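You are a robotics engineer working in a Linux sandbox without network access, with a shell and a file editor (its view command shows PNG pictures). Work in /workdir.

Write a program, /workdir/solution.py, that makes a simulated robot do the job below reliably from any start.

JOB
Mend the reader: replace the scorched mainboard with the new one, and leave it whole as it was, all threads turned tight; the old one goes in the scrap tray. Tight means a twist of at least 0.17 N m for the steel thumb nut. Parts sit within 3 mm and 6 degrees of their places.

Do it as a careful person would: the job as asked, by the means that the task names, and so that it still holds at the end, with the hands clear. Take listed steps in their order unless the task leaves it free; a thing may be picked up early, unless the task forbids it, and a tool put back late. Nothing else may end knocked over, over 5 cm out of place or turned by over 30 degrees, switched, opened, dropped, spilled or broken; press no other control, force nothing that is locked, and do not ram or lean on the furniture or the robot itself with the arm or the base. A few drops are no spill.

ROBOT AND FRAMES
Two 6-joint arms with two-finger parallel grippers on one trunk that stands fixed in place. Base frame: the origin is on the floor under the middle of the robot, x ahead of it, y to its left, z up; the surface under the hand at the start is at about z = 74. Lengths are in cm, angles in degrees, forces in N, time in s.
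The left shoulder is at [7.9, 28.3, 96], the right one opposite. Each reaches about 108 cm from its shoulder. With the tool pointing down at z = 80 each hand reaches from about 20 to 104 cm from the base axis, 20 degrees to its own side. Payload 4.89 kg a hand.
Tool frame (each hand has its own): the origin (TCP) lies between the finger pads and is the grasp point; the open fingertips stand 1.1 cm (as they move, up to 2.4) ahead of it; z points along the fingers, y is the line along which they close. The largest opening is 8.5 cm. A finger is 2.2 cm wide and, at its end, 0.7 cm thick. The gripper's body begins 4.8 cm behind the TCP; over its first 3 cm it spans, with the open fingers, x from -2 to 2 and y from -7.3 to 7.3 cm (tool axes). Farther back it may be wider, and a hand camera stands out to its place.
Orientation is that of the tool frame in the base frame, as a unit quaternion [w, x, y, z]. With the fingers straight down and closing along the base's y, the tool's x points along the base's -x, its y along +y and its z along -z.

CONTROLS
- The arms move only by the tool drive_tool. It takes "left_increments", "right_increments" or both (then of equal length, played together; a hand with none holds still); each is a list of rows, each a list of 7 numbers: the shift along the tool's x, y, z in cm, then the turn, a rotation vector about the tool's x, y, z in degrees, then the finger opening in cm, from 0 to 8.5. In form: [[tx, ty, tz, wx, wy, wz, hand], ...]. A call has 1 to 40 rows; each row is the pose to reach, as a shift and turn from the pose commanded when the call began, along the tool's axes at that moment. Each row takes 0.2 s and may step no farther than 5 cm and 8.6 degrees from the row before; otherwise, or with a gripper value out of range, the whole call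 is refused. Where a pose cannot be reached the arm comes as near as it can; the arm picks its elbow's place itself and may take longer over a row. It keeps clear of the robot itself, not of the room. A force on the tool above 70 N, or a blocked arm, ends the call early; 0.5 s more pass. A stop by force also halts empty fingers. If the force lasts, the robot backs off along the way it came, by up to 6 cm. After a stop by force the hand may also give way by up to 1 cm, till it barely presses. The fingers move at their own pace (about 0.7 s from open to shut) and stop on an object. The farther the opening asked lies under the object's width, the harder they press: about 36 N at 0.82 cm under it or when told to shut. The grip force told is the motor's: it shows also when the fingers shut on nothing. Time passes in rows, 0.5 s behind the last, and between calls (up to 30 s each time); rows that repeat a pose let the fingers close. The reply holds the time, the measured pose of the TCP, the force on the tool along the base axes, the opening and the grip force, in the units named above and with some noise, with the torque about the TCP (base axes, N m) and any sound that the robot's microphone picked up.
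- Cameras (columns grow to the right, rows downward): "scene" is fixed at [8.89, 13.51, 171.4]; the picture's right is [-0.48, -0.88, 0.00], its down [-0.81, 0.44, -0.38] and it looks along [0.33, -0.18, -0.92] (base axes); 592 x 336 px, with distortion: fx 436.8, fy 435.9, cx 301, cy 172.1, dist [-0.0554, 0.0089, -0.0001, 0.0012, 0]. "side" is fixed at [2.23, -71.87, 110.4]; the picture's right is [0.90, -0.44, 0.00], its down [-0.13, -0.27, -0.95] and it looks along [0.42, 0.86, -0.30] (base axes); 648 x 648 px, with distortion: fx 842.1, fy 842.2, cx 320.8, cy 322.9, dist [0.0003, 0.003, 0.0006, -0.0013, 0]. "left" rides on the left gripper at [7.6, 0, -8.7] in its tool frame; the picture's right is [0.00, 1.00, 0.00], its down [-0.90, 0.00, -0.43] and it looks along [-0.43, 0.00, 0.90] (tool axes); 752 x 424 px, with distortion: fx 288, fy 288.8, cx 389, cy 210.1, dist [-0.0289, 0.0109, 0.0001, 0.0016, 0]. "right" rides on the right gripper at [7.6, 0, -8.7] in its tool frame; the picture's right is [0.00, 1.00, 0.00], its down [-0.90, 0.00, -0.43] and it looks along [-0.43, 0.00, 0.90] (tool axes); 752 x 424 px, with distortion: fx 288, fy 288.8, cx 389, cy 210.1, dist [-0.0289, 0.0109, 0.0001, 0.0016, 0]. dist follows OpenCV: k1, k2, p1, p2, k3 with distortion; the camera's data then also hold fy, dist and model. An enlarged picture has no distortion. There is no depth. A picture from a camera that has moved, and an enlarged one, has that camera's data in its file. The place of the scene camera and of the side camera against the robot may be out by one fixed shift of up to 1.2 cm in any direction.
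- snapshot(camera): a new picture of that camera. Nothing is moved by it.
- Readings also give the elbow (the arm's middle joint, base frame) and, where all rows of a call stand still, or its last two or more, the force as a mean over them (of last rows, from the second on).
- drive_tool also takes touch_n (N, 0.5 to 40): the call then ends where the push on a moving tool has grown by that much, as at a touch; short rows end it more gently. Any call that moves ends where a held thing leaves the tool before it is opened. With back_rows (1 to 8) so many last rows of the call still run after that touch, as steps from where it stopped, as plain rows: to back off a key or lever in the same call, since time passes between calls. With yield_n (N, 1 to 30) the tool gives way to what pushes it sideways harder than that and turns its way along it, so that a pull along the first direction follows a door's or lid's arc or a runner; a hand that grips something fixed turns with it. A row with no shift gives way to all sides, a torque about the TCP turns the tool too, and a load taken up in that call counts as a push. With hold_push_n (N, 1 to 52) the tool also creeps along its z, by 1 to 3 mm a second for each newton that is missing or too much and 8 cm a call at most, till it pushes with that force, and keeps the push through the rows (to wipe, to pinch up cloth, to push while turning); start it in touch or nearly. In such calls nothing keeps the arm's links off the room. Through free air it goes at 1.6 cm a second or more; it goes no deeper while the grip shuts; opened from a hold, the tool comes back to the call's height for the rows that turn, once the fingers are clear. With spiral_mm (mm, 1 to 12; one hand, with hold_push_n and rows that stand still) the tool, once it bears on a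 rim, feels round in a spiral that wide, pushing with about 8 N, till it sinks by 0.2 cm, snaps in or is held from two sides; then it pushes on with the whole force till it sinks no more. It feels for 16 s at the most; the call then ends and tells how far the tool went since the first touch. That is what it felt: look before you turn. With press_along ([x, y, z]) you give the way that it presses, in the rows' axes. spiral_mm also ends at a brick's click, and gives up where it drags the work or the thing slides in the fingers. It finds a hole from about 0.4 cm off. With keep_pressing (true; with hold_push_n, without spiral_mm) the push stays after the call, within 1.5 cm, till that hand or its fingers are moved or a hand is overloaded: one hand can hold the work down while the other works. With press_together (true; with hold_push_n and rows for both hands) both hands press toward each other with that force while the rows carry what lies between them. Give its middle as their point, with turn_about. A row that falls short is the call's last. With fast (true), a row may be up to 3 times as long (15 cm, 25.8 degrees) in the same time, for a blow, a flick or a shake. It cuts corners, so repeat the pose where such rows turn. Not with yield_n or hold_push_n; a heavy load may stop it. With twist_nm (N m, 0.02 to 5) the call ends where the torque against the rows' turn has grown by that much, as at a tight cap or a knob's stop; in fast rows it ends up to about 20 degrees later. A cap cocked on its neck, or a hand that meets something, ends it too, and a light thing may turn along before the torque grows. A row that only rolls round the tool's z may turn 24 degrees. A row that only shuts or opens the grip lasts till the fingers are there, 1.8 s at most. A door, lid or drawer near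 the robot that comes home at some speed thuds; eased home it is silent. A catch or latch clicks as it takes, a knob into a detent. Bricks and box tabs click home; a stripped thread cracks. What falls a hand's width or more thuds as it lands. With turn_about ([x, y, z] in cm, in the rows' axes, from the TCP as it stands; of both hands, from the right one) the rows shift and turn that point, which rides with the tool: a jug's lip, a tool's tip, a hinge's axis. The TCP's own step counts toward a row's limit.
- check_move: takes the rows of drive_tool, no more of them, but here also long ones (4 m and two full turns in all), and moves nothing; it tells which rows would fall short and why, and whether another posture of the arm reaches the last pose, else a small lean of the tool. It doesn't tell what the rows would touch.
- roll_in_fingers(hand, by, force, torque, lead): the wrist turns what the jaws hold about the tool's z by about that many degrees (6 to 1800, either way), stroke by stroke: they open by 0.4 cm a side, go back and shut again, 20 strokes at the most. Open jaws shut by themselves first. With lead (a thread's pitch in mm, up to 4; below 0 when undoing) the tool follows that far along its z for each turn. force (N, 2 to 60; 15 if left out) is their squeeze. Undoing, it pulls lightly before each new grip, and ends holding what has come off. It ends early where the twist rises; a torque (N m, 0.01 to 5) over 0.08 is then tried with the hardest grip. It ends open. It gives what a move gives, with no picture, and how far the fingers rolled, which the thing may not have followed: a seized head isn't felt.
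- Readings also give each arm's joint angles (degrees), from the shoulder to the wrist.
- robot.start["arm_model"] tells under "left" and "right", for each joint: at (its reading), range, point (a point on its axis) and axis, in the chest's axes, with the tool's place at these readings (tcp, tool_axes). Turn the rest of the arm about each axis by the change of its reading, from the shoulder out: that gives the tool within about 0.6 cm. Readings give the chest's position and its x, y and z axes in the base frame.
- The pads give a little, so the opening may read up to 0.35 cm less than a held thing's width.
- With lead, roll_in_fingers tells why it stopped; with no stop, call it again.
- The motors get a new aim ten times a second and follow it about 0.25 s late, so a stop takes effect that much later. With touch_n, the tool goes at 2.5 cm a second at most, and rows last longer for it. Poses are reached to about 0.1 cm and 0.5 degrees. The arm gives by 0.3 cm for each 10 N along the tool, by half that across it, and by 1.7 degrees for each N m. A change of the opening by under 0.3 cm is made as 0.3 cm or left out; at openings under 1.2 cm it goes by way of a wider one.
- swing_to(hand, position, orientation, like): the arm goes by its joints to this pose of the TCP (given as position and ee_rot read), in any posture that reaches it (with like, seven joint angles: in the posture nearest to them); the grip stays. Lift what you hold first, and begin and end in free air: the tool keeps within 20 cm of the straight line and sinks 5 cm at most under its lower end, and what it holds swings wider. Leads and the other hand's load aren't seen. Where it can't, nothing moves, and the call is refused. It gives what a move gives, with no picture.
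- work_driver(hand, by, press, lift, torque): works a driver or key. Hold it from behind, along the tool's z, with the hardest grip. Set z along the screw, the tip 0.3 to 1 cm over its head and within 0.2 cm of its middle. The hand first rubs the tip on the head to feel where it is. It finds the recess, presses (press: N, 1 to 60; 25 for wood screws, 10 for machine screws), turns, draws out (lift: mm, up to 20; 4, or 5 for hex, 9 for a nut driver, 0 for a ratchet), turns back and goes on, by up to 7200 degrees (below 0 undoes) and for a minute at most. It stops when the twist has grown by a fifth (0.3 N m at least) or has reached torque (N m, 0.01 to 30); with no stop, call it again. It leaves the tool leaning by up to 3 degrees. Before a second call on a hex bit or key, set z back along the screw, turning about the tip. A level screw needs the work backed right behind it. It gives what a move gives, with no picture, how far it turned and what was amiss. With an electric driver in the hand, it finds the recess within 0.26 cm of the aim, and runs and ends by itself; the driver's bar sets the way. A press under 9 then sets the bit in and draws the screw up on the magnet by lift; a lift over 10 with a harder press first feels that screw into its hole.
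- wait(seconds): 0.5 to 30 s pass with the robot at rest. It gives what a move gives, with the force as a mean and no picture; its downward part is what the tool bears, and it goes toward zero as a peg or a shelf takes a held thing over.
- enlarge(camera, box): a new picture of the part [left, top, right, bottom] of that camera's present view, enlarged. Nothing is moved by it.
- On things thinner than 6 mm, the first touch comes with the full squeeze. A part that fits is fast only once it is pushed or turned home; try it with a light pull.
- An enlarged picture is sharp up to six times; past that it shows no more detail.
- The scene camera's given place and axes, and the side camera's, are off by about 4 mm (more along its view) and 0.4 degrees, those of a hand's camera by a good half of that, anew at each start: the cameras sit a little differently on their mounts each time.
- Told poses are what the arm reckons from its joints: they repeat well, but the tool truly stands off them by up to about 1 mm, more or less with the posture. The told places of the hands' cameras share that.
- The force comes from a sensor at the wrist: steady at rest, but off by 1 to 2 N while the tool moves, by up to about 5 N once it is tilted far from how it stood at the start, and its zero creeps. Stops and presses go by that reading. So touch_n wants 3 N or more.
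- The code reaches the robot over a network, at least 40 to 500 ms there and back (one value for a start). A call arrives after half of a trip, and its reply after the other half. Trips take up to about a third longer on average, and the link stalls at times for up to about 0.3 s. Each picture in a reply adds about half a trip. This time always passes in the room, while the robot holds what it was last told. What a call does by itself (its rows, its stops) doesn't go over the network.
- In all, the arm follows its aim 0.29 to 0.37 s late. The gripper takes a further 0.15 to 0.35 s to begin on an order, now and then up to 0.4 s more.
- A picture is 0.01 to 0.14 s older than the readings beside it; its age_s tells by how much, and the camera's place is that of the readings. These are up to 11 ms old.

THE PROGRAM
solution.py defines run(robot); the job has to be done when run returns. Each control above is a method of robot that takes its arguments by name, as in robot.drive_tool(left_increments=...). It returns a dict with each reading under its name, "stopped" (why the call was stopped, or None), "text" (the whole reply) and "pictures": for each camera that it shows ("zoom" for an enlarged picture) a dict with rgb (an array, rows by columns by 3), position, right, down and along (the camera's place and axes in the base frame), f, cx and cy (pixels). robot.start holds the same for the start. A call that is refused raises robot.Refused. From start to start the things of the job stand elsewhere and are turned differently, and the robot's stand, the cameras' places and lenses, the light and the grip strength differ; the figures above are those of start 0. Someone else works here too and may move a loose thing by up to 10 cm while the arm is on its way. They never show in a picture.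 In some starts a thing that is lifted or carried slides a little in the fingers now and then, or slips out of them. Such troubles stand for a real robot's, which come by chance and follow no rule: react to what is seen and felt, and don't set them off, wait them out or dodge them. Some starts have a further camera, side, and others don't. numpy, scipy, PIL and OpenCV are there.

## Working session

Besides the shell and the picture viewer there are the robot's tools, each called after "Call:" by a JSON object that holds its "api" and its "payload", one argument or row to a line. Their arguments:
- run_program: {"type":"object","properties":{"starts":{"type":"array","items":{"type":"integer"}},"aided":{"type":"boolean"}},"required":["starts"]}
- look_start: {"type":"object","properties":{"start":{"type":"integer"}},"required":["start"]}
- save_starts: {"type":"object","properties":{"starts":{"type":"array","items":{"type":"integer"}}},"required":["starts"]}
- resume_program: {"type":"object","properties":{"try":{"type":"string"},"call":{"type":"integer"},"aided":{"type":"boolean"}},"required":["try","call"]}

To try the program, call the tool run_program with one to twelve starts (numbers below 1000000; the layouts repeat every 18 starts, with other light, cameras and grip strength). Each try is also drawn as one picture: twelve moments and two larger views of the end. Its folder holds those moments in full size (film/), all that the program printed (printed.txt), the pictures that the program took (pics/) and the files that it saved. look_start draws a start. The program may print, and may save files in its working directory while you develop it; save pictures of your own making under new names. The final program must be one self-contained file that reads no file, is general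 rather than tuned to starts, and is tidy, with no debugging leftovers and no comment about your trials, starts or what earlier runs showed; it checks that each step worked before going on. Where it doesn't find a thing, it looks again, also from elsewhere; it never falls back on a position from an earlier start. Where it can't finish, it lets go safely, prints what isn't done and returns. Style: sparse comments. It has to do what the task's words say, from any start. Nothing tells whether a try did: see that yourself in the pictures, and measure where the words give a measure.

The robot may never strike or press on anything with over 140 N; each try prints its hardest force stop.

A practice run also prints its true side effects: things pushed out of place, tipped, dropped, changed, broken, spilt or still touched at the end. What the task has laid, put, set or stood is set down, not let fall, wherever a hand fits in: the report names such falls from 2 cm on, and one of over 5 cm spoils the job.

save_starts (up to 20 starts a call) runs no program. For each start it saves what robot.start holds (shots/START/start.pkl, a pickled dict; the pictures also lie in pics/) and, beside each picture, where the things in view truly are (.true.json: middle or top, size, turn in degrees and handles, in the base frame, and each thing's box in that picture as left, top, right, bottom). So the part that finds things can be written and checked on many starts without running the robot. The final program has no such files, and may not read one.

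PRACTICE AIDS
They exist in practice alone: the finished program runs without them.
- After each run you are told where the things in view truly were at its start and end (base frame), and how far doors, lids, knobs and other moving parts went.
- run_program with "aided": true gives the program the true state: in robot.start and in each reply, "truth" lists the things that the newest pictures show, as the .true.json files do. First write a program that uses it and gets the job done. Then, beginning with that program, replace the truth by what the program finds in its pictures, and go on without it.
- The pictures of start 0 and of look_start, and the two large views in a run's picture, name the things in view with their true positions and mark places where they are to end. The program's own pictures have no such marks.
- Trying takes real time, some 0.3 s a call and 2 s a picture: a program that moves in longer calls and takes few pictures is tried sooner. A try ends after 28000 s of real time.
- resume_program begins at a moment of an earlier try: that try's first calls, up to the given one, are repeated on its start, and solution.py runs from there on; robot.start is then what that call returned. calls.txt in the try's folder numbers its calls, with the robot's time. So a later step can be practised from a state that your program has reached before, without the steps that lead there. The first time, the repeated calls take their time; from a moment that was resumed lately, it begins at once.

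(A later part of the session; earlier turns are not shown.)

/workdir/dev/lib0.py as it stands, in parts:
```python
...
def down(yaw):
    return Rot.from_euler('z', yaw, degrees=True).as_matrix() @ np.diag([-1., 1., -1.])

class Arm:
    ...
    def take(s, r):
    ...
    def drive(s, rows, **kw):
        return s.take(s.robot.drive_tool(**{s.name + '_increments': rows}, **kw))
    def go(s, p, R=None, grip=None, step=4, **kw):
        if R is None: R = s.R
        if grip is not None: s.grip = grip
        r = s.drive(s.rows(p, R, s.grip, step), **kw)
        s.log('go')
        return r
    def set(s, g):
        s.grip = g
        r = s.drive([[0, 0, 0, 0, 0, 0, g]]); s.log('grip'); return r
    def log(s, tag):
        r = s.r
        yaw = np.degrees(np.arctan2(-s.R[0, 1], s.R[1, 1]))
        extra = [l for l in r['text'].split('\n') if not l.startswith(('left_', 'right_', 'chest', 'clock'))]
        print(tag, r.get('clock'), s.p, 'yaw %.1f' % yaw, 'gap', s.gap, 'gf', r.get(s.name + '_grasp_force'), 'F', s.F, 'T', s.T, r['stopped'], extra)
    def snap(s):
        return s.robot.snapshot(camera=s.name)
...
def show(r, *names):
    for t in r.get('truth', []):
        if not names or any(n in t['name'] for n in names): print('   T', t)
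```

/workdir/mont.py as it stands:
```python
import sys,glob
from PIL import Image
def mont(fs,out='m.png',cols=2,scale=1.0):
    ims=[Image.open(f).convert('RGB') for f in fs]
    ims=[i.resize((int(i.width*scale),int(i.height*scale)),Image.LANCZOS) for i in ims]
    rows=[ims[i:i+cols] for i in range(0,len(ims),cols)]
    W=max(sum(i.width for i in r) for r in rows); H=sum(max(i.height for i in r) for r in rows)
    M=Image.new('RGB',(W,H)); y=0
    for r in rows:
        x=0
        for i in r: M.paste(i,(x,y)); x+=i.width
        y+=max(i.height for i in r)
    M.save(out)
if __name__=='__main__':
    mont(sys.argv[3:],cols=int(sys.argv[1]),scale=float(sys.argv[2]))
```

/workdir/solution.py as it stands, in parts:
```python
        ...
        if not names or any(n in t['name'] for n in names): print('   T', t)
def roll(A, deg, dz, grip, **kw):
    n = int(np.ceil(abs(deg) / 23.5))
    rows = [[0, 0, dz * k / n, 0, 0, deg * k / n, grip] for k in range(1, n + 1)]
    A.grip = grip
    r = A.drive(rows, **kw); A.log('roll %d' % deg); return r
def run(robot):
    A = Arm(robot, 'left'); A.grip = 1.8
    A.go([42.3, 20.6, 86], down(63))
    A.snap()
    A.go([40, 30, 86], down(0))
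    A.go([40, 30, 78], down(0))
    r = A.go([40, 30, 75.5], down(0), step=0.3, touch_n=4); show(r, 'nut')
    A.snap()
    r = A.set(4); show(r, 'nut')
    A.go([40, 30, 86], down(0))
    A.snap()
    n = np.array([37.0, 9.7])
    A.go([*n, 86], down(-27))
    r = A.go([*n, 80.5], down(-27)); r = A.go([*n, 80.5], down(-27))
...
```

Call:
{"api": "resume_program", "payload": {
  "try": "runs/004_start0",
  "call": 14,
  "aided": true
}}

```text
start 0: the program ran to its end; ended at 319 s after 70 calls; force stops 0; side effects: rd nut1 is still touched; picture: runs/005_start0/film.png
truly, at the start (base frame, cm): reader housing middle [39.4, 14.5, 76.7], turned -117.0 degrees; mainboard middle [40.0, -5.5, 75.9], turned -3.0 degrees; yellow cover middle [39.7, 15.1, 77.8], turned -117.0 degrees; steel thumb nut middle [42.5, 20.6, 78.8], turned -117.0 degrees; steel thumb nut middle [37.0, 9.7, 78.8], turned -117.0 degrees; scrap tray top [36.0, -20.3, 74.4], turned -90.0 degrees; spare rest middle [40.0, -5.5, 74.7], turned -93.0 degrees; leaflet middle [72.7, 16.3, 87.3], turned -74.0 degrees; scrap tray middle [36.0, -20.3, 75.3], turned -90.0 degrees
truly, at the end (base frame, cm): reader housing middle [39.3, 14.6, 76.7], turned -116.0 degrees; mainboard middle [40.0, -5.5, 75.9], turned -3.0 degrees; yellow cover middle [39.6, 15.2, 77.8], turned -116.0 degrees; steel thumb nut middle [39.8, 30.0, 74.7], turned -180.0 degrees; steel thumb nut middle [36.9, 9.8, 79.9], turned 122.0 degrees; scrap tray top [36.0, -20.3, 74.4], turned -90.0 degrees; spare rest middle [40.0, -5.5, 74.7], turned -93.0 degrees; scrap tray middle [36.0, -20.3, 75.3], turned -90.0 degrees; leaflet middle [72.7, 16.3, 87.3], turned -74.0 degrees
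llow a turn about the tool's z of: [310.0, -40.0]"]
[28.8, 13.6, 0.0, 131.1, 144.8, 89.9, 135.2]
   T {'name': 'reader housing', 'centre': [39.3, 14.6, 76.7], 'size': [16.3, 11.0, 5.4], 'yaw': -116.0, 'tilt': 0, 'foot_top_z': [74.0, 79.4]}
   T {'name': 'steel thumb nut', 'centre': [39.8, 30.0, 74.7], 'size': [2.4, 2.4, 1.5], 'yaw': -180.0, 'tilt': 0, 'foot_top_z': [74.0, 75.5]}
   T {'name': 'steel thumb nut', 'centre': [36.9, 9.7, 79.3], 'size': [2.4, 2.4, 1.5], 'yaw': -178.0, 'tilt': 0, 'foot_top_z': [78.6, 80.1]}
go 306.0 [36.96  9.68 81.13] yaw 106.3 gap 2.32 gf 36.1 F [0.1 0.3 0.4] T [ 0.05  0.11 -0.03] stopped in row 3 (left hand): the force on the tool changed by as much as was asked; the commanded pose now lies on the row's line, as far along as the tool got ["left joints allow a turn about the tool's z of: [310.0, -40.0]", "stopped in row 3 (left hand): the force on the tool changed by as much as was asked; the commanded pose now lies on the row's line, as far along as the tool got"]
go 307.2 [36.97  9.68 81.13] yaw 106.3 gap 2.32 gf 35.4 F [-0.3  0.   0.5] T [ 0.07  0.07 -0.02] None ["left joints allow a turn about the tool's z of: [310.0, -40.0]"]
grip 308.6 [36.97  9.68 81.13] yaw 106.3 gap 3.6 gf 0.0 F [ 0.8 -0.1  0.7] T [ 0.03  0.11 -0.01] None ["left joints allow a turn about the tool's z of: [310.0, -40.0]"]
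roll 300 312.1 [36.94  9.67 81.13] yaw 166.3 gap 3.6 gf 0.2 F [ 0.3 -0.5  1. ] T [ 0.06  0.05 -0.02] None ["left joints allow a turn about the tool's z of: [10.0, -340.0]"]
grip 313.5 [37.02  9.66 81.14] yaw 166.3 gap 2.32 gf 35.9 F [ 0.2 -0.6  0.7] T [ 0.11  0.02 -0.02] None ["left joints allow a turn about the tool's z of: [10.0, -340.0]"]
roll -300 317.0 [37.    9.66 81.16] yaw 106.7 gap 2.32 gf 35.3 F [0.4 0.2 0.7] T [-0.09  0.07 -0.02] None ["left joints allow a turn about the tool's z of: [310.0, -40.0]"]
[28.9, 13.6, 0.0, 131.0, 144.7, 90.2, 135.6]
   T {'name': 'reader housing', 'centre': [39.3, 14.6, 76.7], 'size': [16.3, 11.0, 5.4], 'yaw': -116.0, 'tilt': 0, 'foot_top_z': [74.0, 79.4]}
   T {'name': 'steel thumb nut', 'centre': [39.8, 30.0, 74.7], 'size': [2.4, 2.4, 1.5], 'yaw': -180.0, 'tilt': 0, 'foot_top_z': [74.0, 75.5]}
   T {'name': 'steel thumb nut', 'centre': [36.9, 9.8, 79.4], 'size': [2.4, 2.4, 1.5], 'yaw': 122.0, 'tilt': 0, 'foot_top_z': [78.6, 80.1]}
go 319.2 [36.97  9.65 81.71] yaw 106.5 gap 2.32 gf 36.3 F [ 0.1 -1.   0.4] T [0.14 0.02 0.01] None ["left joints allow a turn about the tool's z of: [310.0, -40.0]"]
```

```bash
cd /workdir; sed -e "s/\[\"left joints allow.*//; s/'size.*'yaw'/yaw/; s/'foot_top_z'//" runs/005_start0/printed.txt | cut -c1-190 | head -70
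```

```text
go 200.5 [42.33 20.64 85.99] yaw 63.1 gap 2.39 gf 22.0 F [ 0.8 -0.3  0. ] T [ 0.03  0.13 -0.01] None 
go 203.4 [39.98 29.93 86.04] yaw -0.1 gap 2.39 gf 22.0 F [ 0.7 -0.8  0.2] T [0.11 0.09 0.  ] None 
go 204.9 [40.02 30.04 78.01] yaw 0.0 gap 2.39 gf 22.1 F [ 0.5 -0.5  0.5] T [0.09 0.08 0.  ] None 
go 207.0 [39.99 30.04 76.57] yaw 0.0 gap 2.39 gf 22.0 F [ 0.1 -0.2  0.3] T [0.04 0.02 0.  ] stopped in row 7 (left hand): the force on the tool changed by as much as was asked; the commanded
   T {'name': 'steel thumb nut', 'centre': [39.8, 30.0, 74.8], yaw: -180.0, 'tilt': 0, : [74.0, 75.5]}
   T {'name': 'steel thumb nut', 'centre': [37.0, 9.7, 78.8], yaw: -116.0, 'tilt': 0, : [78.0, 79.5]}
grip 208.9 [40.   30.04 76.57] yaw 0.0 gap 3.96 gf 0.2 F [ 0.4 -0.5  0.4] T [ 0.07  0.05 -0.01] None 
   T {'name': 'steel thumb nut', 'centre': [39.8, 30.0, 74.7], yaw: -180.0, 'tilt': 0, : [74.0, 75.5]}
   T {'name': 'steel thumb nut', 'centre': [37.0, 9.7, 78.8], yaw: -116.0, 'tilt': 0, : [78.0, 79.5]}
go 210.3 [39.94 30.03 86.01] yaw 0.1 gap 3.96 gf 0.1 F [ 0.1 -0.2  0.4] T [ 0.02  0.02 -0.01] None 
go 212.9 [36.97  9.71 86.01] yaw -27.1 gap 3.96 gf 0.2 F [ 0.3 -0.1  0.6] T [ 0.03  0.04 -0.01] None 
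go 214.1 [37.1   9.66 80.48] yaw -27.0 gap 3.96 gf 0.0 F [ 0.5 -0.5  1.3] T [ 0.08  0.06 -0.01] None 
go 215.2 [37.03  9.71 80.52] yaw -27.0 gap 3.96 gf 0.0 F [ 0.9 -0.5  0.7] T [0.08 0.12 0.  ] None 
roll 166 217.7 [37.   9.7 80.5] yaw 166.3 gap 3.56 gf 0.0 F [ 0.5 -0.2  1.1] T [ 0.04  0.07 -0.01] None 
[28.9, 14.6, 0.0, 131.1, 145.6, 90.3, -164.8]
grip 219.3 [36.99  9.68 80.5 ] yaw 166.4 gap 2.32 gf 36.0 F [-1.  -0.3  3.5] T [-0.07  0.16  0.13] None 
roll -5 220.3 [36.99  9.68 80.5 ] yaw 170.9 gap 2.32 gf 36.3 F [-0.1  0.4  1.4] T [-0.11  0.13 -0.13] None 
   T {'name': 'reader housing', 'centre': [39.4, 14.6, 76.7], yaw: -116.0, 'tilt': 0, : [74.0, 79.4]}
roll -5 221.4 [36.99  9.68 80.5 ] yaw 176.2 gap 2.32 gf 35.7 F [ 0.8 -0.2  0.5] T [-0.15  0.19 -0.08] None 
   T {'name': 'reader housing', 'centre': [39.4, 14.6, 76.7], yaw: -116.0, 'tilt': 0, : [74.0, 79.4]}
roll -5 222.4 [36.99  9.67 80.5 ] yaw -178.5 gap 2.32 gf 35.8 F [0.1 0.  1.9] T [ 0.15  0.02 -0.01] None 
   T {'name': 'reader housing', 'centre': [39.4, 14.6, 76.7], yaw: -116.0, 'tilt': 0, : [74.0, 79.4]}
roll -5 223.5 [36.99  9.67 80.5 ] yaw -173.7 gap 2.32 gf 35.3 F [ 1.  -1.5  0.6] T [ 0.05  0.12 -0.03] None 
   T {'name': 'reader housing', 'centre': [39.4, 14.6, 76.7], yaw: -116.0, 'tilt': 0, : [74.0, 79.4]}
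roll -280 226.9 [36.99  9.71 80.58] yaw 106.5 gap 2.32 gf 35.6 F [ 0.1 -0.4  0.1] T [ 0.07  0.01 -0.02] None 
[28.8, 14.5, 0.0, 131.2, 145.8, 90.1, 135.3]
   T {'name': 'reader housing', 'centre': [39.4, 14.6, 76.7], yaw: -116.0, 'tilt': 0, : [74.0, 79.4]}
   T {'name': 'steel thumb nut', 'centre': [39.8, 30.0, 74.7], yaw: -180.0, 'tilt': 0, : [74.0, 75.5]}
   T {'name': 'steel thumb nut', 'centre': [37.0, 9.7, 78.8], yaw: -177.0, 'tilt': 0, : [78.1, 79.6]}
go 228.5 [36.98  9.71 80.58] yaw 106.5 gap 2.32 gf 36.6 F [-0.3  0.4  0.5] T [ 0.02  0.03 -0.02] stopped in row 3 (left hand): the force on the tool changed by as much as was asked; the comm
go 229.6 [36.98  9.71 80.58] yaw 106.5 gap 2.32 gf 36.2 F [-0.5  0.2  0.5] T [0.01 0.03 0.  ] None 
grip 231.1 [36.98  9.71 80.58] yaw 106.5 gap 3.6 gf 0.0 F [0.  0.1 0.2] T [-0.01  0.   -0.01] None 
roll 300 234.6 [36.96  9.71 80.57] yaw 166.2 gap 3.6 gf 0.0 F [ 0.4 -0.1  0.7] T [ 0.01  0.06 -0.01] None 
grip 236.1 [36.97  9.7  80.58] yaw 166.3 gap 2.32 gf 35.9 F [ 0.6 -0.2  1. ] T [ 0.01  0.08 -0.01] None 
roll -300 239.6 [36.97  9.72 80.64] yaw 106.4 gap 2.32 gf 36.1 F [ 0.1 -0.3  0.9] T [ 0.06  0.05 -0.02] None 
[28.8, 14.3, 0.0, 131.2, 145.6, 90.0, 135.1]
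   T {'name': 'reader housing', 'centre': [39.4, 14.6, 76.7], yaw: -116.0, 'tilt': 0, : [74.0, 79.4]}
   T {'name': 'steel thumb nut', 'centre': [39.8, 30.0, 74.7], yaw: -180.0, 'tilt': 0, : [74.0, 75.5]}
   T {'name': 'steel thumb nut', 'centre': [36.9, 9.7, 78.9], yaw: 122.0, 'tilt': 0, : [78.2, 79.7]}
go 241.3 [36.96  9.73 80.64] yaw 106.3 gap 2.32 gf 35.8 F [-0.7 -0.2  1.5] T [0.15 0.01 0.  ] stopped in row 3 (left hand): the force on the tool changed by as much as was asked; the command
go 242.4 [36.96  9.73 80.64] yaw 106.3 gap 2.32 gf 36.0 F [-0.4 -0.8  0.6] T [ 0.16  0.01 -0.01] None 
grip 244.1 [36.96  9.73 80.64] yaw 106.3 gap 3.6 gf 0.1 F [ 0.  -0.9  0.6] T [ 0.13 -0.01 -0.01] None 
roll 300 247.6 [36.95  9.72 80.64] yaw 166.2 gap 3.6 gf 0.0 F [ 0.5 -0.6  0.6] T [0.1  0.07 0.01] None 
grip 249.3 [36.93  9.72 80.64] yaw 166.3 gap 2.32 gf 35.3 F [ 0.2 -0.9  0.7] T [ 0.1   0.06 -0.01] None 
roll -300 252.7 [36.97  9.72 80.74] yaw 106.6 gap 2.32 gf 35.3 F [ 0.  -0.4  1.2] T [ 0.1   0.06 -0.04] None 
[28.7, 14.1, 0.0, 131.3, 145.6, 89.9, 135.2]
   T {'name': 'reader housing', 'centre': [39.4, 14.6, 76.7], yaw: -116.0, 'tilt': 0, : [74.0, 79.4]}
   T {'name': 'steel thumb nut', 'centre': [39.8, 30.0, 74.7], yaw: -180.0, 'tilt': 0, : [74.0, 75.5]}
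   T {'name': 'steel thumb nut', 'centre': [36.9, 9.7, 79.0], yaw: 63.0, 'tilt': 0, : [78.3, 79.8]}
go 254.4 [36.96  9.73 80.74] yaw 106.4 gap 2.32 gf 35.9 F [-0.2  0.   1.4] T [ 0.11  0.07 -0.01] stopped in row 3 (left hand): the force on the tool changed by as much as was asked; the comm
go 255.5 [36.96  9.73 80.74] yaw 106.4 gap 2.32 gf 35.6 F [0.1 0.  1.2] T [0.06 0.1  0.  ] None 
grip 256.9 [36.96  9.73 80.74] yaw 106.5 gap 3.6 gf 0.1 F [ 0.7 -0.5  1.1] T [ 0.08  0.09 -0.02] None 
roll 300 260.4 [36.94  9.71 80.74] yaw 166.2 gap 3.6 gf 0.1 F [0.6 0.  1.3] T [ 0.    0.08 -0.01] None 
grip 261.9 [36.94  9.71 80.75] yaw 166.4 gap 2.32 gf 35.4 F [ 0.5 -0.7  1.3] T [ 0.03  0.07 -0.02] None 
roll -300 265.4 [36.98  9.75 80.81] yaw 106.5 gap 2.32 gf 35.6 F [ 0.  -0.4  1.3] T [ 0.08  0.07 -0.02] None 
[28.8, 14.0, 0.0, 131.2, 145.4, 90.2, 135.4]
   T {'name': 'reader housing', 'centre': [39.3, 14.6, 76.7], yaw: -116.0, 'tilt': 0, : [74.0, 79.4]}
   T {'name': 'steel thumb nut', 'centre': [39.8, 30.0, 74.7], yaw: -180.0, 'tilt': 0, : [74.0, 75.5]}
   T {'name': 'steel thumb nut', 'centre': [36.9, 9.7, 79.1], yaw: 3.0, 'tilt': 0, : [78.3, 79.8]}
go 267.2 [36.97  9.75 80.81] yaw 106.4 gap 2.32 gf 35.5 F [-0.5 -0.1  1. ] T [ 0.11  0.04 -0.01] stopped in row 3 (left hand): the force on the tool changed by as much as was asked; the comm
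go 268.3 [36.97  9.75 80.81] yaw 106.4 gap 2.32 gf 36.1 F [-0.2 -0.4  0.7] T [0.11 0.07 0.01] None 
grip 269.7 [37.03  9.68 80.81] yaw 106.4 gap 3.6 gf 0.1 F [ 1.  -0.3  1. ] T [ 0.05  0.13 -0.02] None 
roll 300 273.3 [36.99  9.7  80.81] yaw 166.2 gap 3.6 gf 0.0 F [ 0.2 -0.8  1.1] T [ 0.12  0.03 -0.02] None 
grip 274.9 [37.    9.7  80.82] yaw 166.4 gap 2.32 gf 35.9 F [ 0.5 -0.8  1.4] T [ 0.13  0.06 -0.01] None 
roll -300 278.4 [37.    9.67 80.93] yaw 106.3 gap 2.32 gf 35.1 F [ 1.1 -0.8  1.4] T [ 0.11  0.08 -0.03] None 
[28.8, 14.0, 0.0, 131.0, 145.0, 90.1, 135.1]
   T {'name': 'reader housing', 'centre': [39.4, 14.6, 76.7], yaw: -116.0, 'tilt': 0, : [74.0, 79.4]}
   T {'name': 'steel thumb nut', 'centre': [39.8, 30.0, 74.7], yaw: -180.0, 'tilt': 0, : [74.0, 75.5]}
   T {'name': 'steel thumb nut', 'centre': [36.9, 9.7, 79.2], yaw: -58.0, 'tilt': 0, : [78.4, 79.9]}
go 280.1 [37.    9.67 80.93] yaw 106.3 gap 2.32 gf 35.9 F [ 0.6 -0.7  1.3] T [0.13 0.08 0.02] stopped in row 3 (left hand): the force on the tool changed by as much as was asked; the command
```

```bash
cd /workdir; python3 - <<'EOF'
s=open('dev/lib0.py').read()
s=s.replace("""        extra = [l for l in r['text'].split('\\n') if not l.startswith(('left_', 'right_', 'chest', 'clock'))]
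""","""        extra = [l[:60] for l in r['text'].split('\\n') if not l.startswith(('left', 'right', 'chest', 'clock', 'stopped'))]
""").replace("r['stopped'], extra)","(r['stopped'] or '')[:70], extra or '')")
s=s.replace("print('   T', t)","print('   T', t['name'], t.get('centre'), t.get('size'), t.get('yaw'), t.get('tilt'), t.get('foot_top_z'))")
s+='''
def roll(A, deg, dz, grip, **kw):
    n = int(np.ceil(abs(deg) / 23.5))
    rows = [[0, 0, dz * k / n, 0, 0, deg * k / n, grip] for k in range(1, n + 1)]
    A.grip = grip
    r = A.drive(rows, **kw); A.log('roll %d' % deg); return r
def proj(pic, P):
    d = np.array(P, float) - pic['position']
    z = d @ pic['along']
    return np.stack([pic['cx'] + pic['f'] * (d @ pic['right']) / z, pic['cy'] + pic['f'] * (d @ pic['down']) / z], -1)
def zoom(A, P, size):
    pic = A.snap()['pictures'][A.name]
    u, v = proj(pic, P)
    h = size / 2 * pic['f'] / np.linalg.norm(np.array(P) - pic['position'])
    w = h * 752 / 424
    box = [int(max(0, u - w)), int(max(0, v - h)), int(min(752, u + w)), int(min(424, v + h))]
    return A.robot.enlarge(camera=A.name, box=box)
'''
open('dev/lib0.py','w').write(s)
EOF
cat > dev/e4.py <<'EOF'
def run(robot):
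    A = Arm(robot, 'left'); A.grip = 0
    A.go([37, 9.7, 83.0])
    zoom(A, [36.9, 9.8, 81], 5)
    A.go([37, 9.7, 86])
    A.go([34, 30, 86], down(0))
    A.go([34, 30, 78], down(0))
    r = A.go([34, 30, 75.5], down(0), step=0.3, touch_n=4)
    r = A.set(4); show(r, 'nut')
    A.go([34, 30, 86], down(0), grip=6.2)
    c = np.array([39.6, 15.2])
    A.go([*c, 86], down(-26))
    zoom(A, [*c, 78], 12)
    A.go([*c, 80.4], step=1, touch_n=4)
    A.set(0)
    A.snap()
    A.go([*c, 83], step=0.5); 
    A.go([*c, 90]); 
    r = A.snap(); show(r)
    A.go([50, 33, 90], down(0))
    A.go([50, 33, 80], down(0))
    r = A.go([50, 33, 77], step=0.3, touch_n=5); show(r, 'cover')
    A.set(6.5)
    A.go([50, 33, 88], grip=8.5)
    for yaw in (-26, 64, -116):
        A.go([*c, 84], down(yaw))
        r = zoom(A, [*c, 77], 12)
    show(r)
    A.go([*c, 84], down(-26))
    robot.enlarge(camera='side', box=[230, 290, 350, 410])
    robot.wait(seconds=0.5)
EOF
cat dev/lib0.py dev/e4.py > solution.py; tail -3 runs/005_start0/calls.txt
```

```text
82 317.0 s drive_tool
83 317.3 s snapshot
84 319.2 s drive_tool
```

Call:
{"api": "resume_program", "payload": {
  "try": "runs/005_start0",
  "call": 84,
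  "aided": true
}}

```text
start 0: the program ran to its end; ended at 367 s after 35 calls; force stops 0; side effects: none; picture: runs/006_start0/film.png
truly, at the start (base frame, cm): reader housing middle [39.4, 14.5, 76.7], turned -117.0 degrees; mainboard middle [40.0, -5.5, 75.9], turned -3.0 degrees; yellow cover middle [39.7, 15.1, 77.8], turned -117.0 degrees; steel thumb nut middle [42.5, 20.6, 78.8], turned -117.0 degrees; steel thumb nut middle [37.0, 9.7, 78.8], turned -117.0 degrees; scrap tray top [36.0, -20.3, 74.4], turned -90.0 degrees; spare rest middle [40.0, -5.5, 74.7], turned -93.0 degrees; leaflet middle [72.7, 16.3, 87.3], turned -74.0 degrees; scrap tray middle [36.0, -20.3, 75.3], turned -90.0 degrees
truly, at the end (base frame, cm): reader housing middle [39.3, 14.6, 76.7], turned -116.0 degrees; mainboard middle [40.0, -5.5, 75.9], turned -3.0 degrees; white clamp bar middle [39.6, 15.2, 77.1], turned -116.0 degrees; yellow cover middle [50.0, 33.0, 75.8], turned -90.0 degrees; steel thumb nut middle [39.8, 30.0, 74.7], turned -180.0 degrees; steel thumb nut middle [34.0, 30.0, 74.7], turned 15.0 degrees; scorched mainboard middle [39.6, 15.2, 76.1], turned -26.0 degrees; scrap tray top [36.0, -20.3, 74.4], turned -90.0 degrees; spare rest middle [40.0, -5.5, 74.7], turned -93.0 degrees; leaflet middle [72.7, 16.3, 87.3], turned -74.0 degrees; scrap tray middle [36.0, -20.3, 75.3], turned -90.0 degrees
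6.3, 11.0, 5.4] -116.0 0 [74.0, 79.4]
   T mainboard [40.0, -5.5, 75.9] [5.6, 8.4, 1.0] -3.0 0 [75.4, 76.4]
   T white clamp bar [39.6, 15.2, 77.1] [13.8, 2.6, 0.8] -116.0 0 [76.7, 77.5]
   T yellow cover [39.6, 15.2, 87.3] [15.0, 11.0, 3.6] -116.0 0 [85.5, 89.2]
   T steel thumb nut [39.8, 30.0, 74.7] [2.4, 2.4, 1.5] -180.0 0 [74.0, 75.5]
   T steel thumb nut [34.0, 30.0, 74.7] [2.4, 2.4, 1.5] 15.0 0 [74.0, 75.5]
   T scrap tray None [14.8, 10.4] -90.0 None None
   T spare rest [40.0, -5.5, 74.7] [10.0, 3.6, 1.4] -93.0 0 [74.0, 75.4]
   T leaflet [72.7, 16.3, 87.3] [42.0, 19.3, 26.5] -74.0 0 [74.0, 100.5]
   T scrap tray [36.0, -20.3, 75.3] [16.0, 11.5, 2.6] -90.0 0 [74.0, 76.6]
go 346.3 [50.   32.98 89.99] yaw -0.1 gap 4.8 gf 35.8 F [ 0.  -0.2 -0.4] T [0.04 0.   0.  ]  
go 347.8 [50.01 32.92 79.97] yaw 0.0 gap 4.8 gf 35.4 F [ 0.6 -0.8 -1.2] T [0.12 0.09 0.  ]  
go 350.1 [50.06 32.93 78.47] yaw 0.1 gap 4.8 gf 36.4 F [-0.9  0.   1.3] T [-0.12 -0.09 -0.05] stopped in row 7 (left hand): the force on the tool changed by as much 
   T yellow cover [50.0, 32.9, 75.8] [15.0, 11.0, 3.6] -90.0 0 [74.0, 77.6]
grip 351.6 [49.97 32.99 78.48] yaw 0.0 gap 6.52 gf 0.1 F [0.5 0.  1.6] T [0.01 0.07 0.  ]  
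go 353.1 [50.04 32.99 88.01] yaw 0.0 gap 8.53 gf 0.1 F [ 0.6 -0.4  1.1] T [ 0.06  0.08 -0.01]  
go 355.2 [39.58 15.18 83.95] yaw -25.9 gap 8.53 gf 0.1 F [0.6 0.1 0.8] T [-0.01  0.1  -0.01]  
go 359.3 [39.64 15.27 83.99] yaw 64.0 gap 8.53 gf 0.0 F [-0.1 -0.8  1. ] T [ 0.11 -0.01 -0.01]  
go 363.5 [39.67 15.38 83.99] yaw 155.5 gap 8.53 gf 0.0 F [0.6 0.2 0.5] T [-0.01  0.08 -0.01]  
   T reader housing [39.3, 14.6, 76.7] [16.3, 11.0, 5.4] -116.0 0 [74.0, 79.4]
   T mainboard [40.0, -5.5, 75.9] [5.6, 8.4, 1.0] -3.0 0 [75.4, 76.4]
   T white clamp bar [39.6, 15.2, 77.1] [13.8, 2.6, 0.8] -116.0 0 [76.7, 77.5]
   T yellow cover [50.0, 33.0, 75.8] [15.0, 11.0, 3.6] -90.0 0 [74.0, 77.6]
   T steel thumb nut [39.8, 30.0, 74.7] [2.4, 2.4, 1.5] -180.0 0 [74.0, 75.5]
   T steel thumb nut [34.0, 30.0, 74.7] [2.4, 2.4, 1.5] 15.0 0 [74.0, 75.5]
   T scorched mainboard [39.6, 15.2, 76.1] [5.6, 8.4, 1.0] -26.0 0 [75.6, 76.6]
   T scrap tray None [14.8, 10.4] -90.0 None None
   T spare rest [40.0, -5.5, 74.7] [10.0, 3.6, 1.4] -93.0 0 [74.0, 75.4]
   T leaflet [72.7, 16.3, 87.3] [42.0, 19.3, 26.5] -74.0 0 [74.0, 100.5]
   T scrap tray [36.0, -20.3, 75.3] [16.0, 11.5, 2.6] -90.0 0 [74.0, 76.6]
go 365.3 [39.73 15.48 83.99] yaw 155.4 gap 8.53 gf 0.0 F [ 0.3 -0.3  0.8] T [ 0.04  0.03 -0.01]
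```

```bash
cd /workdir; ls runs/006_start0/pics/*.png; tail -3 runs/006_start0/calls.txt
```

```text
runs/006_start0/pics/102_left.png
runs/006_start0/pics/103_zoom.png
runs/006_start0/pics/112_left.png
runs/006_start0/pics/113_zoom.png
runs/006_start0/pics/116_left.png
runs/006_start0/pics/120_left.png
runs/006_start0/pics/127_left.png
runs/006_start0/pics/128_zoom.png
runs/006_start0/pics/130_left.png
runs/006_start0/pics/131_zoom.png
runs/006_start0/pics/134_left.png
runs/006_start0/pics/135_zoom.png
runs/006_start0/pics/137_zoom.png
117 365.3 s drive_tool
118 365.6 s enlarge
119 366.9 s wait
```

```bash
cd /workdir/runs/006_start0/pics; python3 ../../../mont.py 2 0.9 103_zoom.png 113_zoom.png 120_left.png 128_zoom.png 131_zoom.png 137_zoom.png; mv m.png /workdir/
```

```text
(no output)
```

View /workdir/m.png

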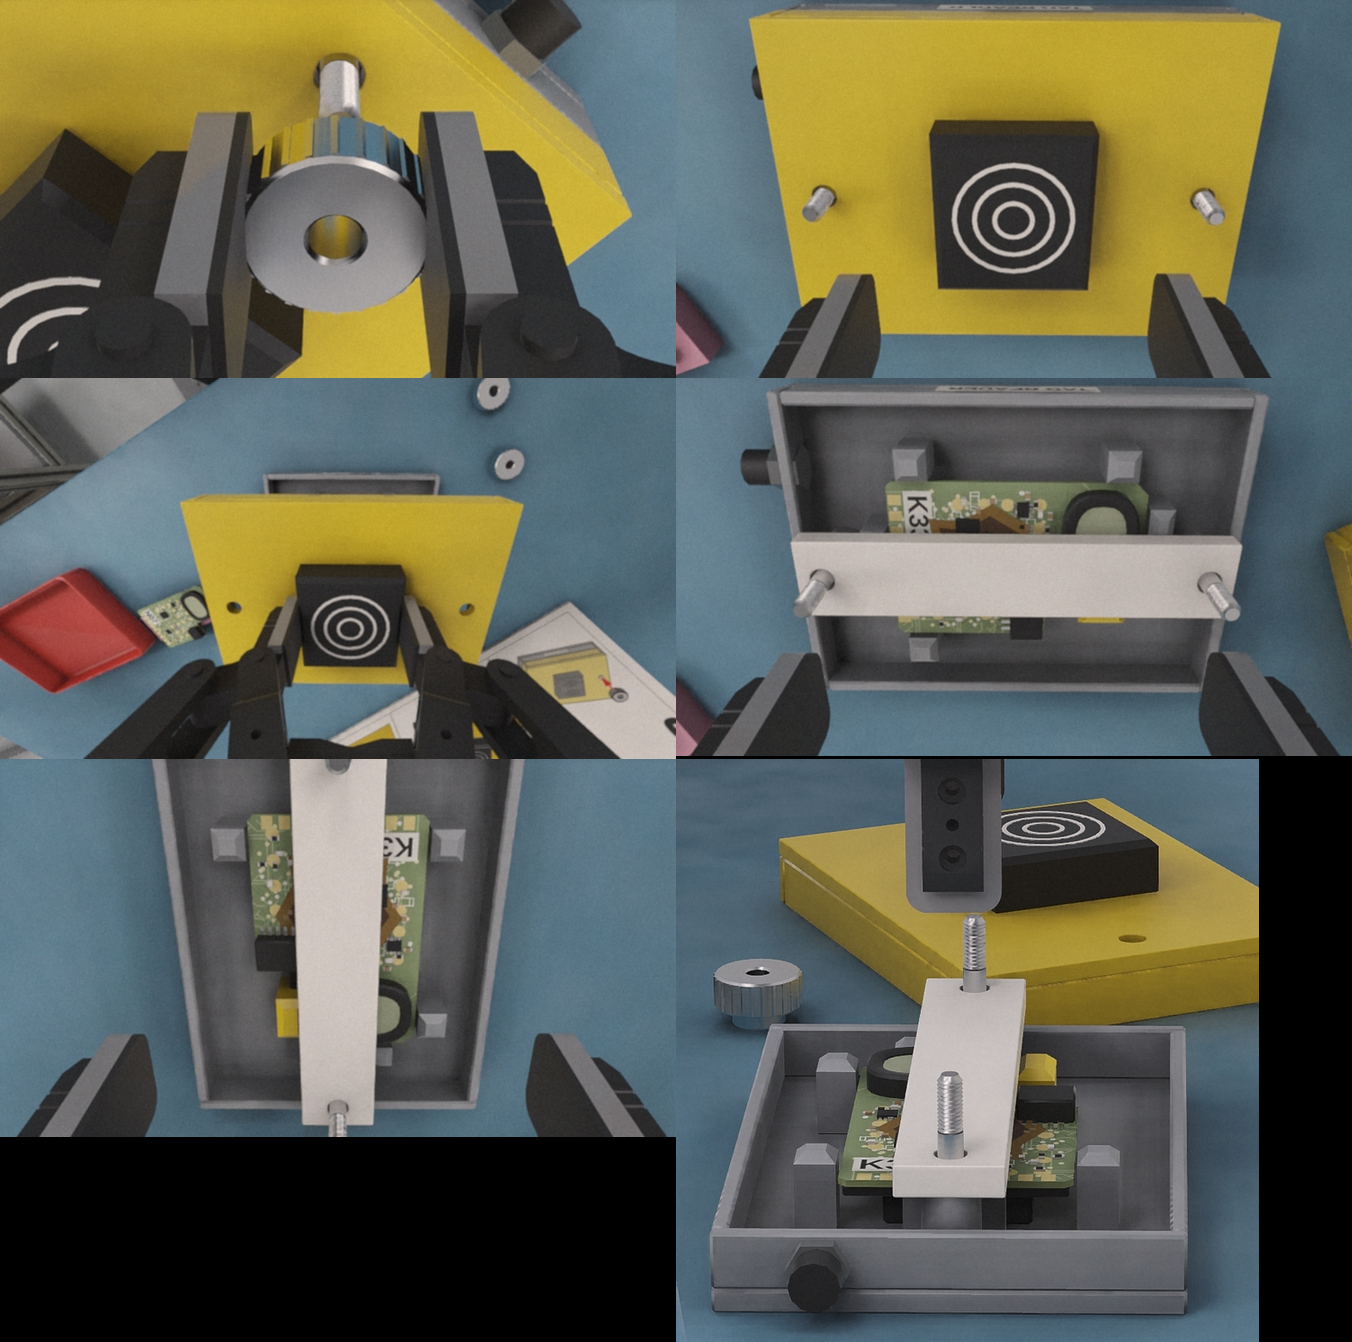

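```bash
cd /workdir; cat > dev/e5.py <<'EOF'
def run(robot):
    A = Arm(robot, 'left'); A.grip = 8.5
    c = np.array([39.6, 15.2])
    A.go([*c, 86], down(64)); A.go([*c, 86], down(0))
    A.go([38, 40, 86], down(0))
    for g in (8.5, 7, 5.6, 4, 2.4, 0):
        A.go([38, 40, 77.5], down(0), grip=g); A.set(g)
        A.go([38, 40, 74.5], step=0.1, touch_n=3)
        A.take(robot.wait(seconds=0.5)); A.log('tip'); print(A.r['left_mean force'])
        A.go([38, 40, 77.5], down(0))
    A.go([38, 40, 86], down(0), grip=3.8)
    A.go([*c, 86], down(64))
    A.go([*c, 79.2], step=1, touch_n=4)
    zoom(A, [*c, 77], 8)
    A.set(0)
    zoom(A, [*c, 77], 8)
    r = A.go([*c, 83], step=0.5, touch_n=6); show(r, 'bar', 'housing')
    A.go([*c, 86]); 
    r = A.snap(); show(r, 'bar')
    A.go([40, 40, 86], down(90))
    A.go([40, 40, 78], down(90))
    r = A.go([40, 40, 75], step=0.3, touch_n=4); show(r, 'bar')
    A.set(4)
    A.go([40, 40, 86], grip=8.5)
    A.snap()
    for yaw in (64, -26):
        A.go([*c, 83], down(yaw))
        r = zoom(A, [*c, 76], 10)
    show(r)
    b = np.array([40, -5.5])
    A.go([*b, 86], down(-3))
    A.go([*b, 81], down(-3))
    r = zoom(A, [*b, 76], 8)
    A.go([*b, 81], down(87))
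    r = zoom(A, [*b, 76], 10)
    A.go([*b, 86], down(87))
    robot.enlarge(camera='side', box=[230, 290, 350, 410])
    robot.wait(seconds=0.5)
EOF
cat dev/lib0.py dev/e5.py > solution.py
```

```text
(no output)
```

Call:
{"api": "resume_program", "payload": {
  "try": "runs/006_start0",
  "call": 119,
  "aided": true
}}

```text
start 0: the program ran to its end; ended at 474 s after 66 calls; force stops 0; side effects: none; picture: runs/007_start0/film.png
truly, at the start (base frame, cm): reader housing middle [39.4, 14.5, 76.7], turned -117.0 degrees; mainboard middle [40.0, -5.5, 75.9], turned -3.0 degrees; yellow cover middle [39.7, 15.1, 77.8], turned -117.0 degrees; steel thumb nut middle [42.5, 20.6, 78.8], turned -117.0 degrees; steel thumb nut middle [37.0, 9.7, 78.8], turned -117.0 degrees; scrap tray top [36.0, -20.3, 74.4], turned -90.0 degrees; spare rest middle [40.0, -5.5, 74.7], turned -93.0 degrees; leaflet middle [72.7, 16.3, 87.3], turned -74.0 degrees; scrap tray middle [36.0, -20.3, 75.3], turned -90.0 degrees
truly, at the end (base frame, cm): reader housing middle [39.3, 14.6, 76.7], turned -116.0 degrees; mainboard middle [40.0, -5.5, 75.9], turned -3.0 degrees; white clamp bar middle [40.0, 40.0, 74.4], turned -90.0 degrees; yellow cover middle [50.0, 33.0, 75.8], turned -90.0 degrees; steel thumb nut middle [39.8, 30.0, 74.7], turned -180.0 degrees; steel thumb nut middle [34.0, 30.0, 74.7], turned 15.0 degrees; scorched mainboard middle [39.6, 15.2, 76.1], turned -26.0 degrees; scrap tray top [36.0, -20.3, 74.4], turned -90.0 degrees; spare rest middle [40.0, -5.5, 74.7], turned -93.0 degrees; scrap tray middle [36.0, -20.3, 75.3], turned -90.0 degrees; leaflet middle [72.7, 16.3, 87.3], turned -74.0 degrees
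6.2 F [ 0.9 -0.8  1.7] T [ 0.12  0.07 -0.03]  
go 444.4 [39.61 15.2  82.96] yaw 64.3 gap 2.6 gf 35.6 F [ 0.3 -0.4  0.2] T [ 0.08  0.06 -0.01]  
   T reader housing [39.3, 14.6, 76.7] [16.3, 11.0, 5.4] -116.0 0 [74.0, 79.4]
   T white clamp bar [39.6, 15.2, 80.8] [13.8, 2.6, 0.8] -116.0 0 [80.4, 81.2]
go 445.5 [39.63 15.21 86.04] yaw 64.3 gap 2.6 gf 35.5 F [ 0.3 -0.3  0.3] T [ 0.05  0.05 -0.01]  
   T white clamp bar [39.6, 15.2, 83.9] [13.8, 2.6, 0.8] -116.0 0 [83.5, 84.3]
go 448.1 [39.94 39.99 85.93] yaw 89.9 gap 2.6 gf 35.9 F [ 1.  -0.4 -0.1] T [ 0.07  0.14 -0.02]  
go 449.4 [40.04 39.93 78.03] yaw 89.9 gap 2.6 gf 35.5 F [ 0.6 -0.7  1.2] T [0.12 0.11 0.  ]  
go 451.7 [40.13 40.05 76.52] yaw 89.9 gap 2.6 gf 35.7 F [ 0.7 -0.1  1.8] T [ 0.1   0.09 -0.02] stopped in row 8 (left hand): the force on the tool changed by as much 
   T white clamp bar [40.0, 40.0, 74.4] [13.8, 2.6, 0.8] -90.0 0 [74.0, 74.8]
grip 453.3 [40.14 40.05 76.52] yaw 89.9 gap 4.0 gf 0.1 F [ 0.8 -0.5  1.6] T [ 0.07  0.12 -0.01]  
go 455.4 [39.88 39.95 85.98] yaw 89.9 gap 8.48 gf 0.1 F [ 0.3 -0.3  0.6] T [ 0.05  0.05 -0.02]  
go 458.1 [39.62 15.25 83.11] yaw 64.0 gap 8.48 gf 0.0 F [-0.2 -0.7  1.1] T [ 0.11  0.   -0.01]  
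go 462.2 [39.65 15.2  83.02] yaw -25.9 gap 8.48 gf 0.0 F [ 0.1 -0.1  0.5] T [ 0.04  0.04 -0.03]  
   T reader housing [39.3, 14.6, 76.7] [16.3, 11.0, 5.4] -116.0 0 [74.0, 79.4]
   T mainboard [40.0, -5.5, 75.9] [5.6, 8.4, 1.0] -3.0 0 [75.4, 76.4]
   T white clamp bar [40.0, 40.0, 74.4] [13.8, 2.6, 0.8] -90.0 0 [74.0, 74.8]
   T yellow cover [50.0, 33.0, 75.8] [15.0, 11.0, 3.6] -90.0 0 [74.0, 77.6]
   T steel thumb nut [39.8, 30.0, 74.7] [2.4, 2.4, 1.5] -180.0 0 [74.0, 75.5]
   T steel thumb nut [34.0, 30.0, 74.7] [2.4, 2.4, 1.5] 15.0 0 [74.0, 75.5]
   T scorched mainboard [39.6, 15.2, 76.1] [5.6, 8.4, 1.0] -26.0 0 [75.6, 76.6]
   T scrap tray None [14.8, 10.4] -90.0 None None
   T spare rest [40.0, -5.5, 74.7] [10.0, 3.6, 1.4] -93.0 0 [74.0, 75.4]
   T leaflet [72.7, 16.3, 87.3] [42.0, 19.3, 26.5] -74.0 0 [74.0, 100.5]
   T scrap tray [36.0, -20.3, 75.3] [16.0, 11.5, 2.6] -90.0 0 [74.0, 76.6]
go 465.1 [39.97 -5.57 85.93] yaw -3.0 gap 8.53 gf 0.1 F [ 0.7 -0.5  0.7] T [ 0.08  0.12 -0.01]  
go 466.3 [40.03 -5.47 81.05] yaw -3.0 gap 8.48 gf 0.0 F [ 0.  -0.3  1. ] T [ 0.05  0.02 -0.01]  
go 470.4 [39.99 -5.47 81.02] yaw 87.2 gap 8.48 gf 0.1 F [ 0.9 -0.3  0.7] T [ 0.05  0.14 -0.02]  
go 472.4 [39.96 -5.53 85.98] yaw 86.5 gap 8.48 gf 0.0 F [ 0.4 -0.1  0.3] T [ 0.03  0.07 -0.01]
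```

```bash
cd /workdir; ls runs/007_start0/pics/*.png; tail -1 runs/007_start0/calls.txt; grep -A1 '^tip' runs/007_start0/printed.txt
```

```text
runs/007_start0/pics/180_left.png
runs/007_start0/pics/181_zoom.png
runs/007_start0/pics/183_left.png
runs/007_start0/pics/184_zoom.png
runs/007_start0/pics/187_left.png
runs/007_start0/pics/193_left.png
runs/007_start0/pics/195_left.png
runs/007_start0/pics/196_zoom.png
runs/007_start0/pics/199_left.png
runs/007_start0/pics/200_zoom.png
runs/007_start0/pics/203_left.png
runs/007_start0/pics/204_zoom.png
runs/007_start0/pics/206_left.png
runs/007_start0/pics/207_zoom.png
runs/007_start0/pics/209_zoom.png
185 474.1 s wait
tip 384.9 [38.   40.02 75.15] yaw -0.1 gap 8.53 gf 0.1 F [ 0.9 -0.3  1.7] T [0.06 0.12 0.01]  
[0.96, -0.37, 1.65]
--
tip 394.9 [37.98 39.94 75.67] yaw -0.1 gap 7.04 gf 0.2 F [ 1.  -0.4  1.3] T [0.09 0.14 0.  ]  
[0.87, -0.41, 1.2]
--
tip 404.4 [38.   39.95 76.01] yaw -0.1 gap 5.64 gf 0.1 F [ 0.4 -1.   1. ] T [0.16 0.06 0.  ]  
[0.37, -0.89, 1.01]
--
tip 413.2 [38.02 40.   76.28] yaw -0.1 gap 4.05 gf 0.2 F [ 0.3 -0.3  1.2] T [0.04 0.05 0.01]  
[0.49, -0.42, 1.21]
--
tip 421.7 [38.02 39.95 76.42] yaw -0.1 gap 2.44 gf 0.1 F [ 0.8 -0.4  1.3] T [0.07 0.13 0.  ]  
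[0.53, -0.45, 1.22]
--
tip 430.1 [37.97 40.04 76.42] yaw -0.1 gap 0.0 gf 25.9 F [0.4 0.1 1.4] T [-0.01  0.06 -0.02]  
[0.65, -0.12, 1.37]
```

```bash
cd /workdir/runs/007_start0/pics; python3 ../../../mont.py 2 1.0 184_zoom.png 187_left.png 196_zoom.png 200_zoom.png 204_zoom.png 209_zoom.png; mv m.png /workdir/
```

```text
(no output)
```

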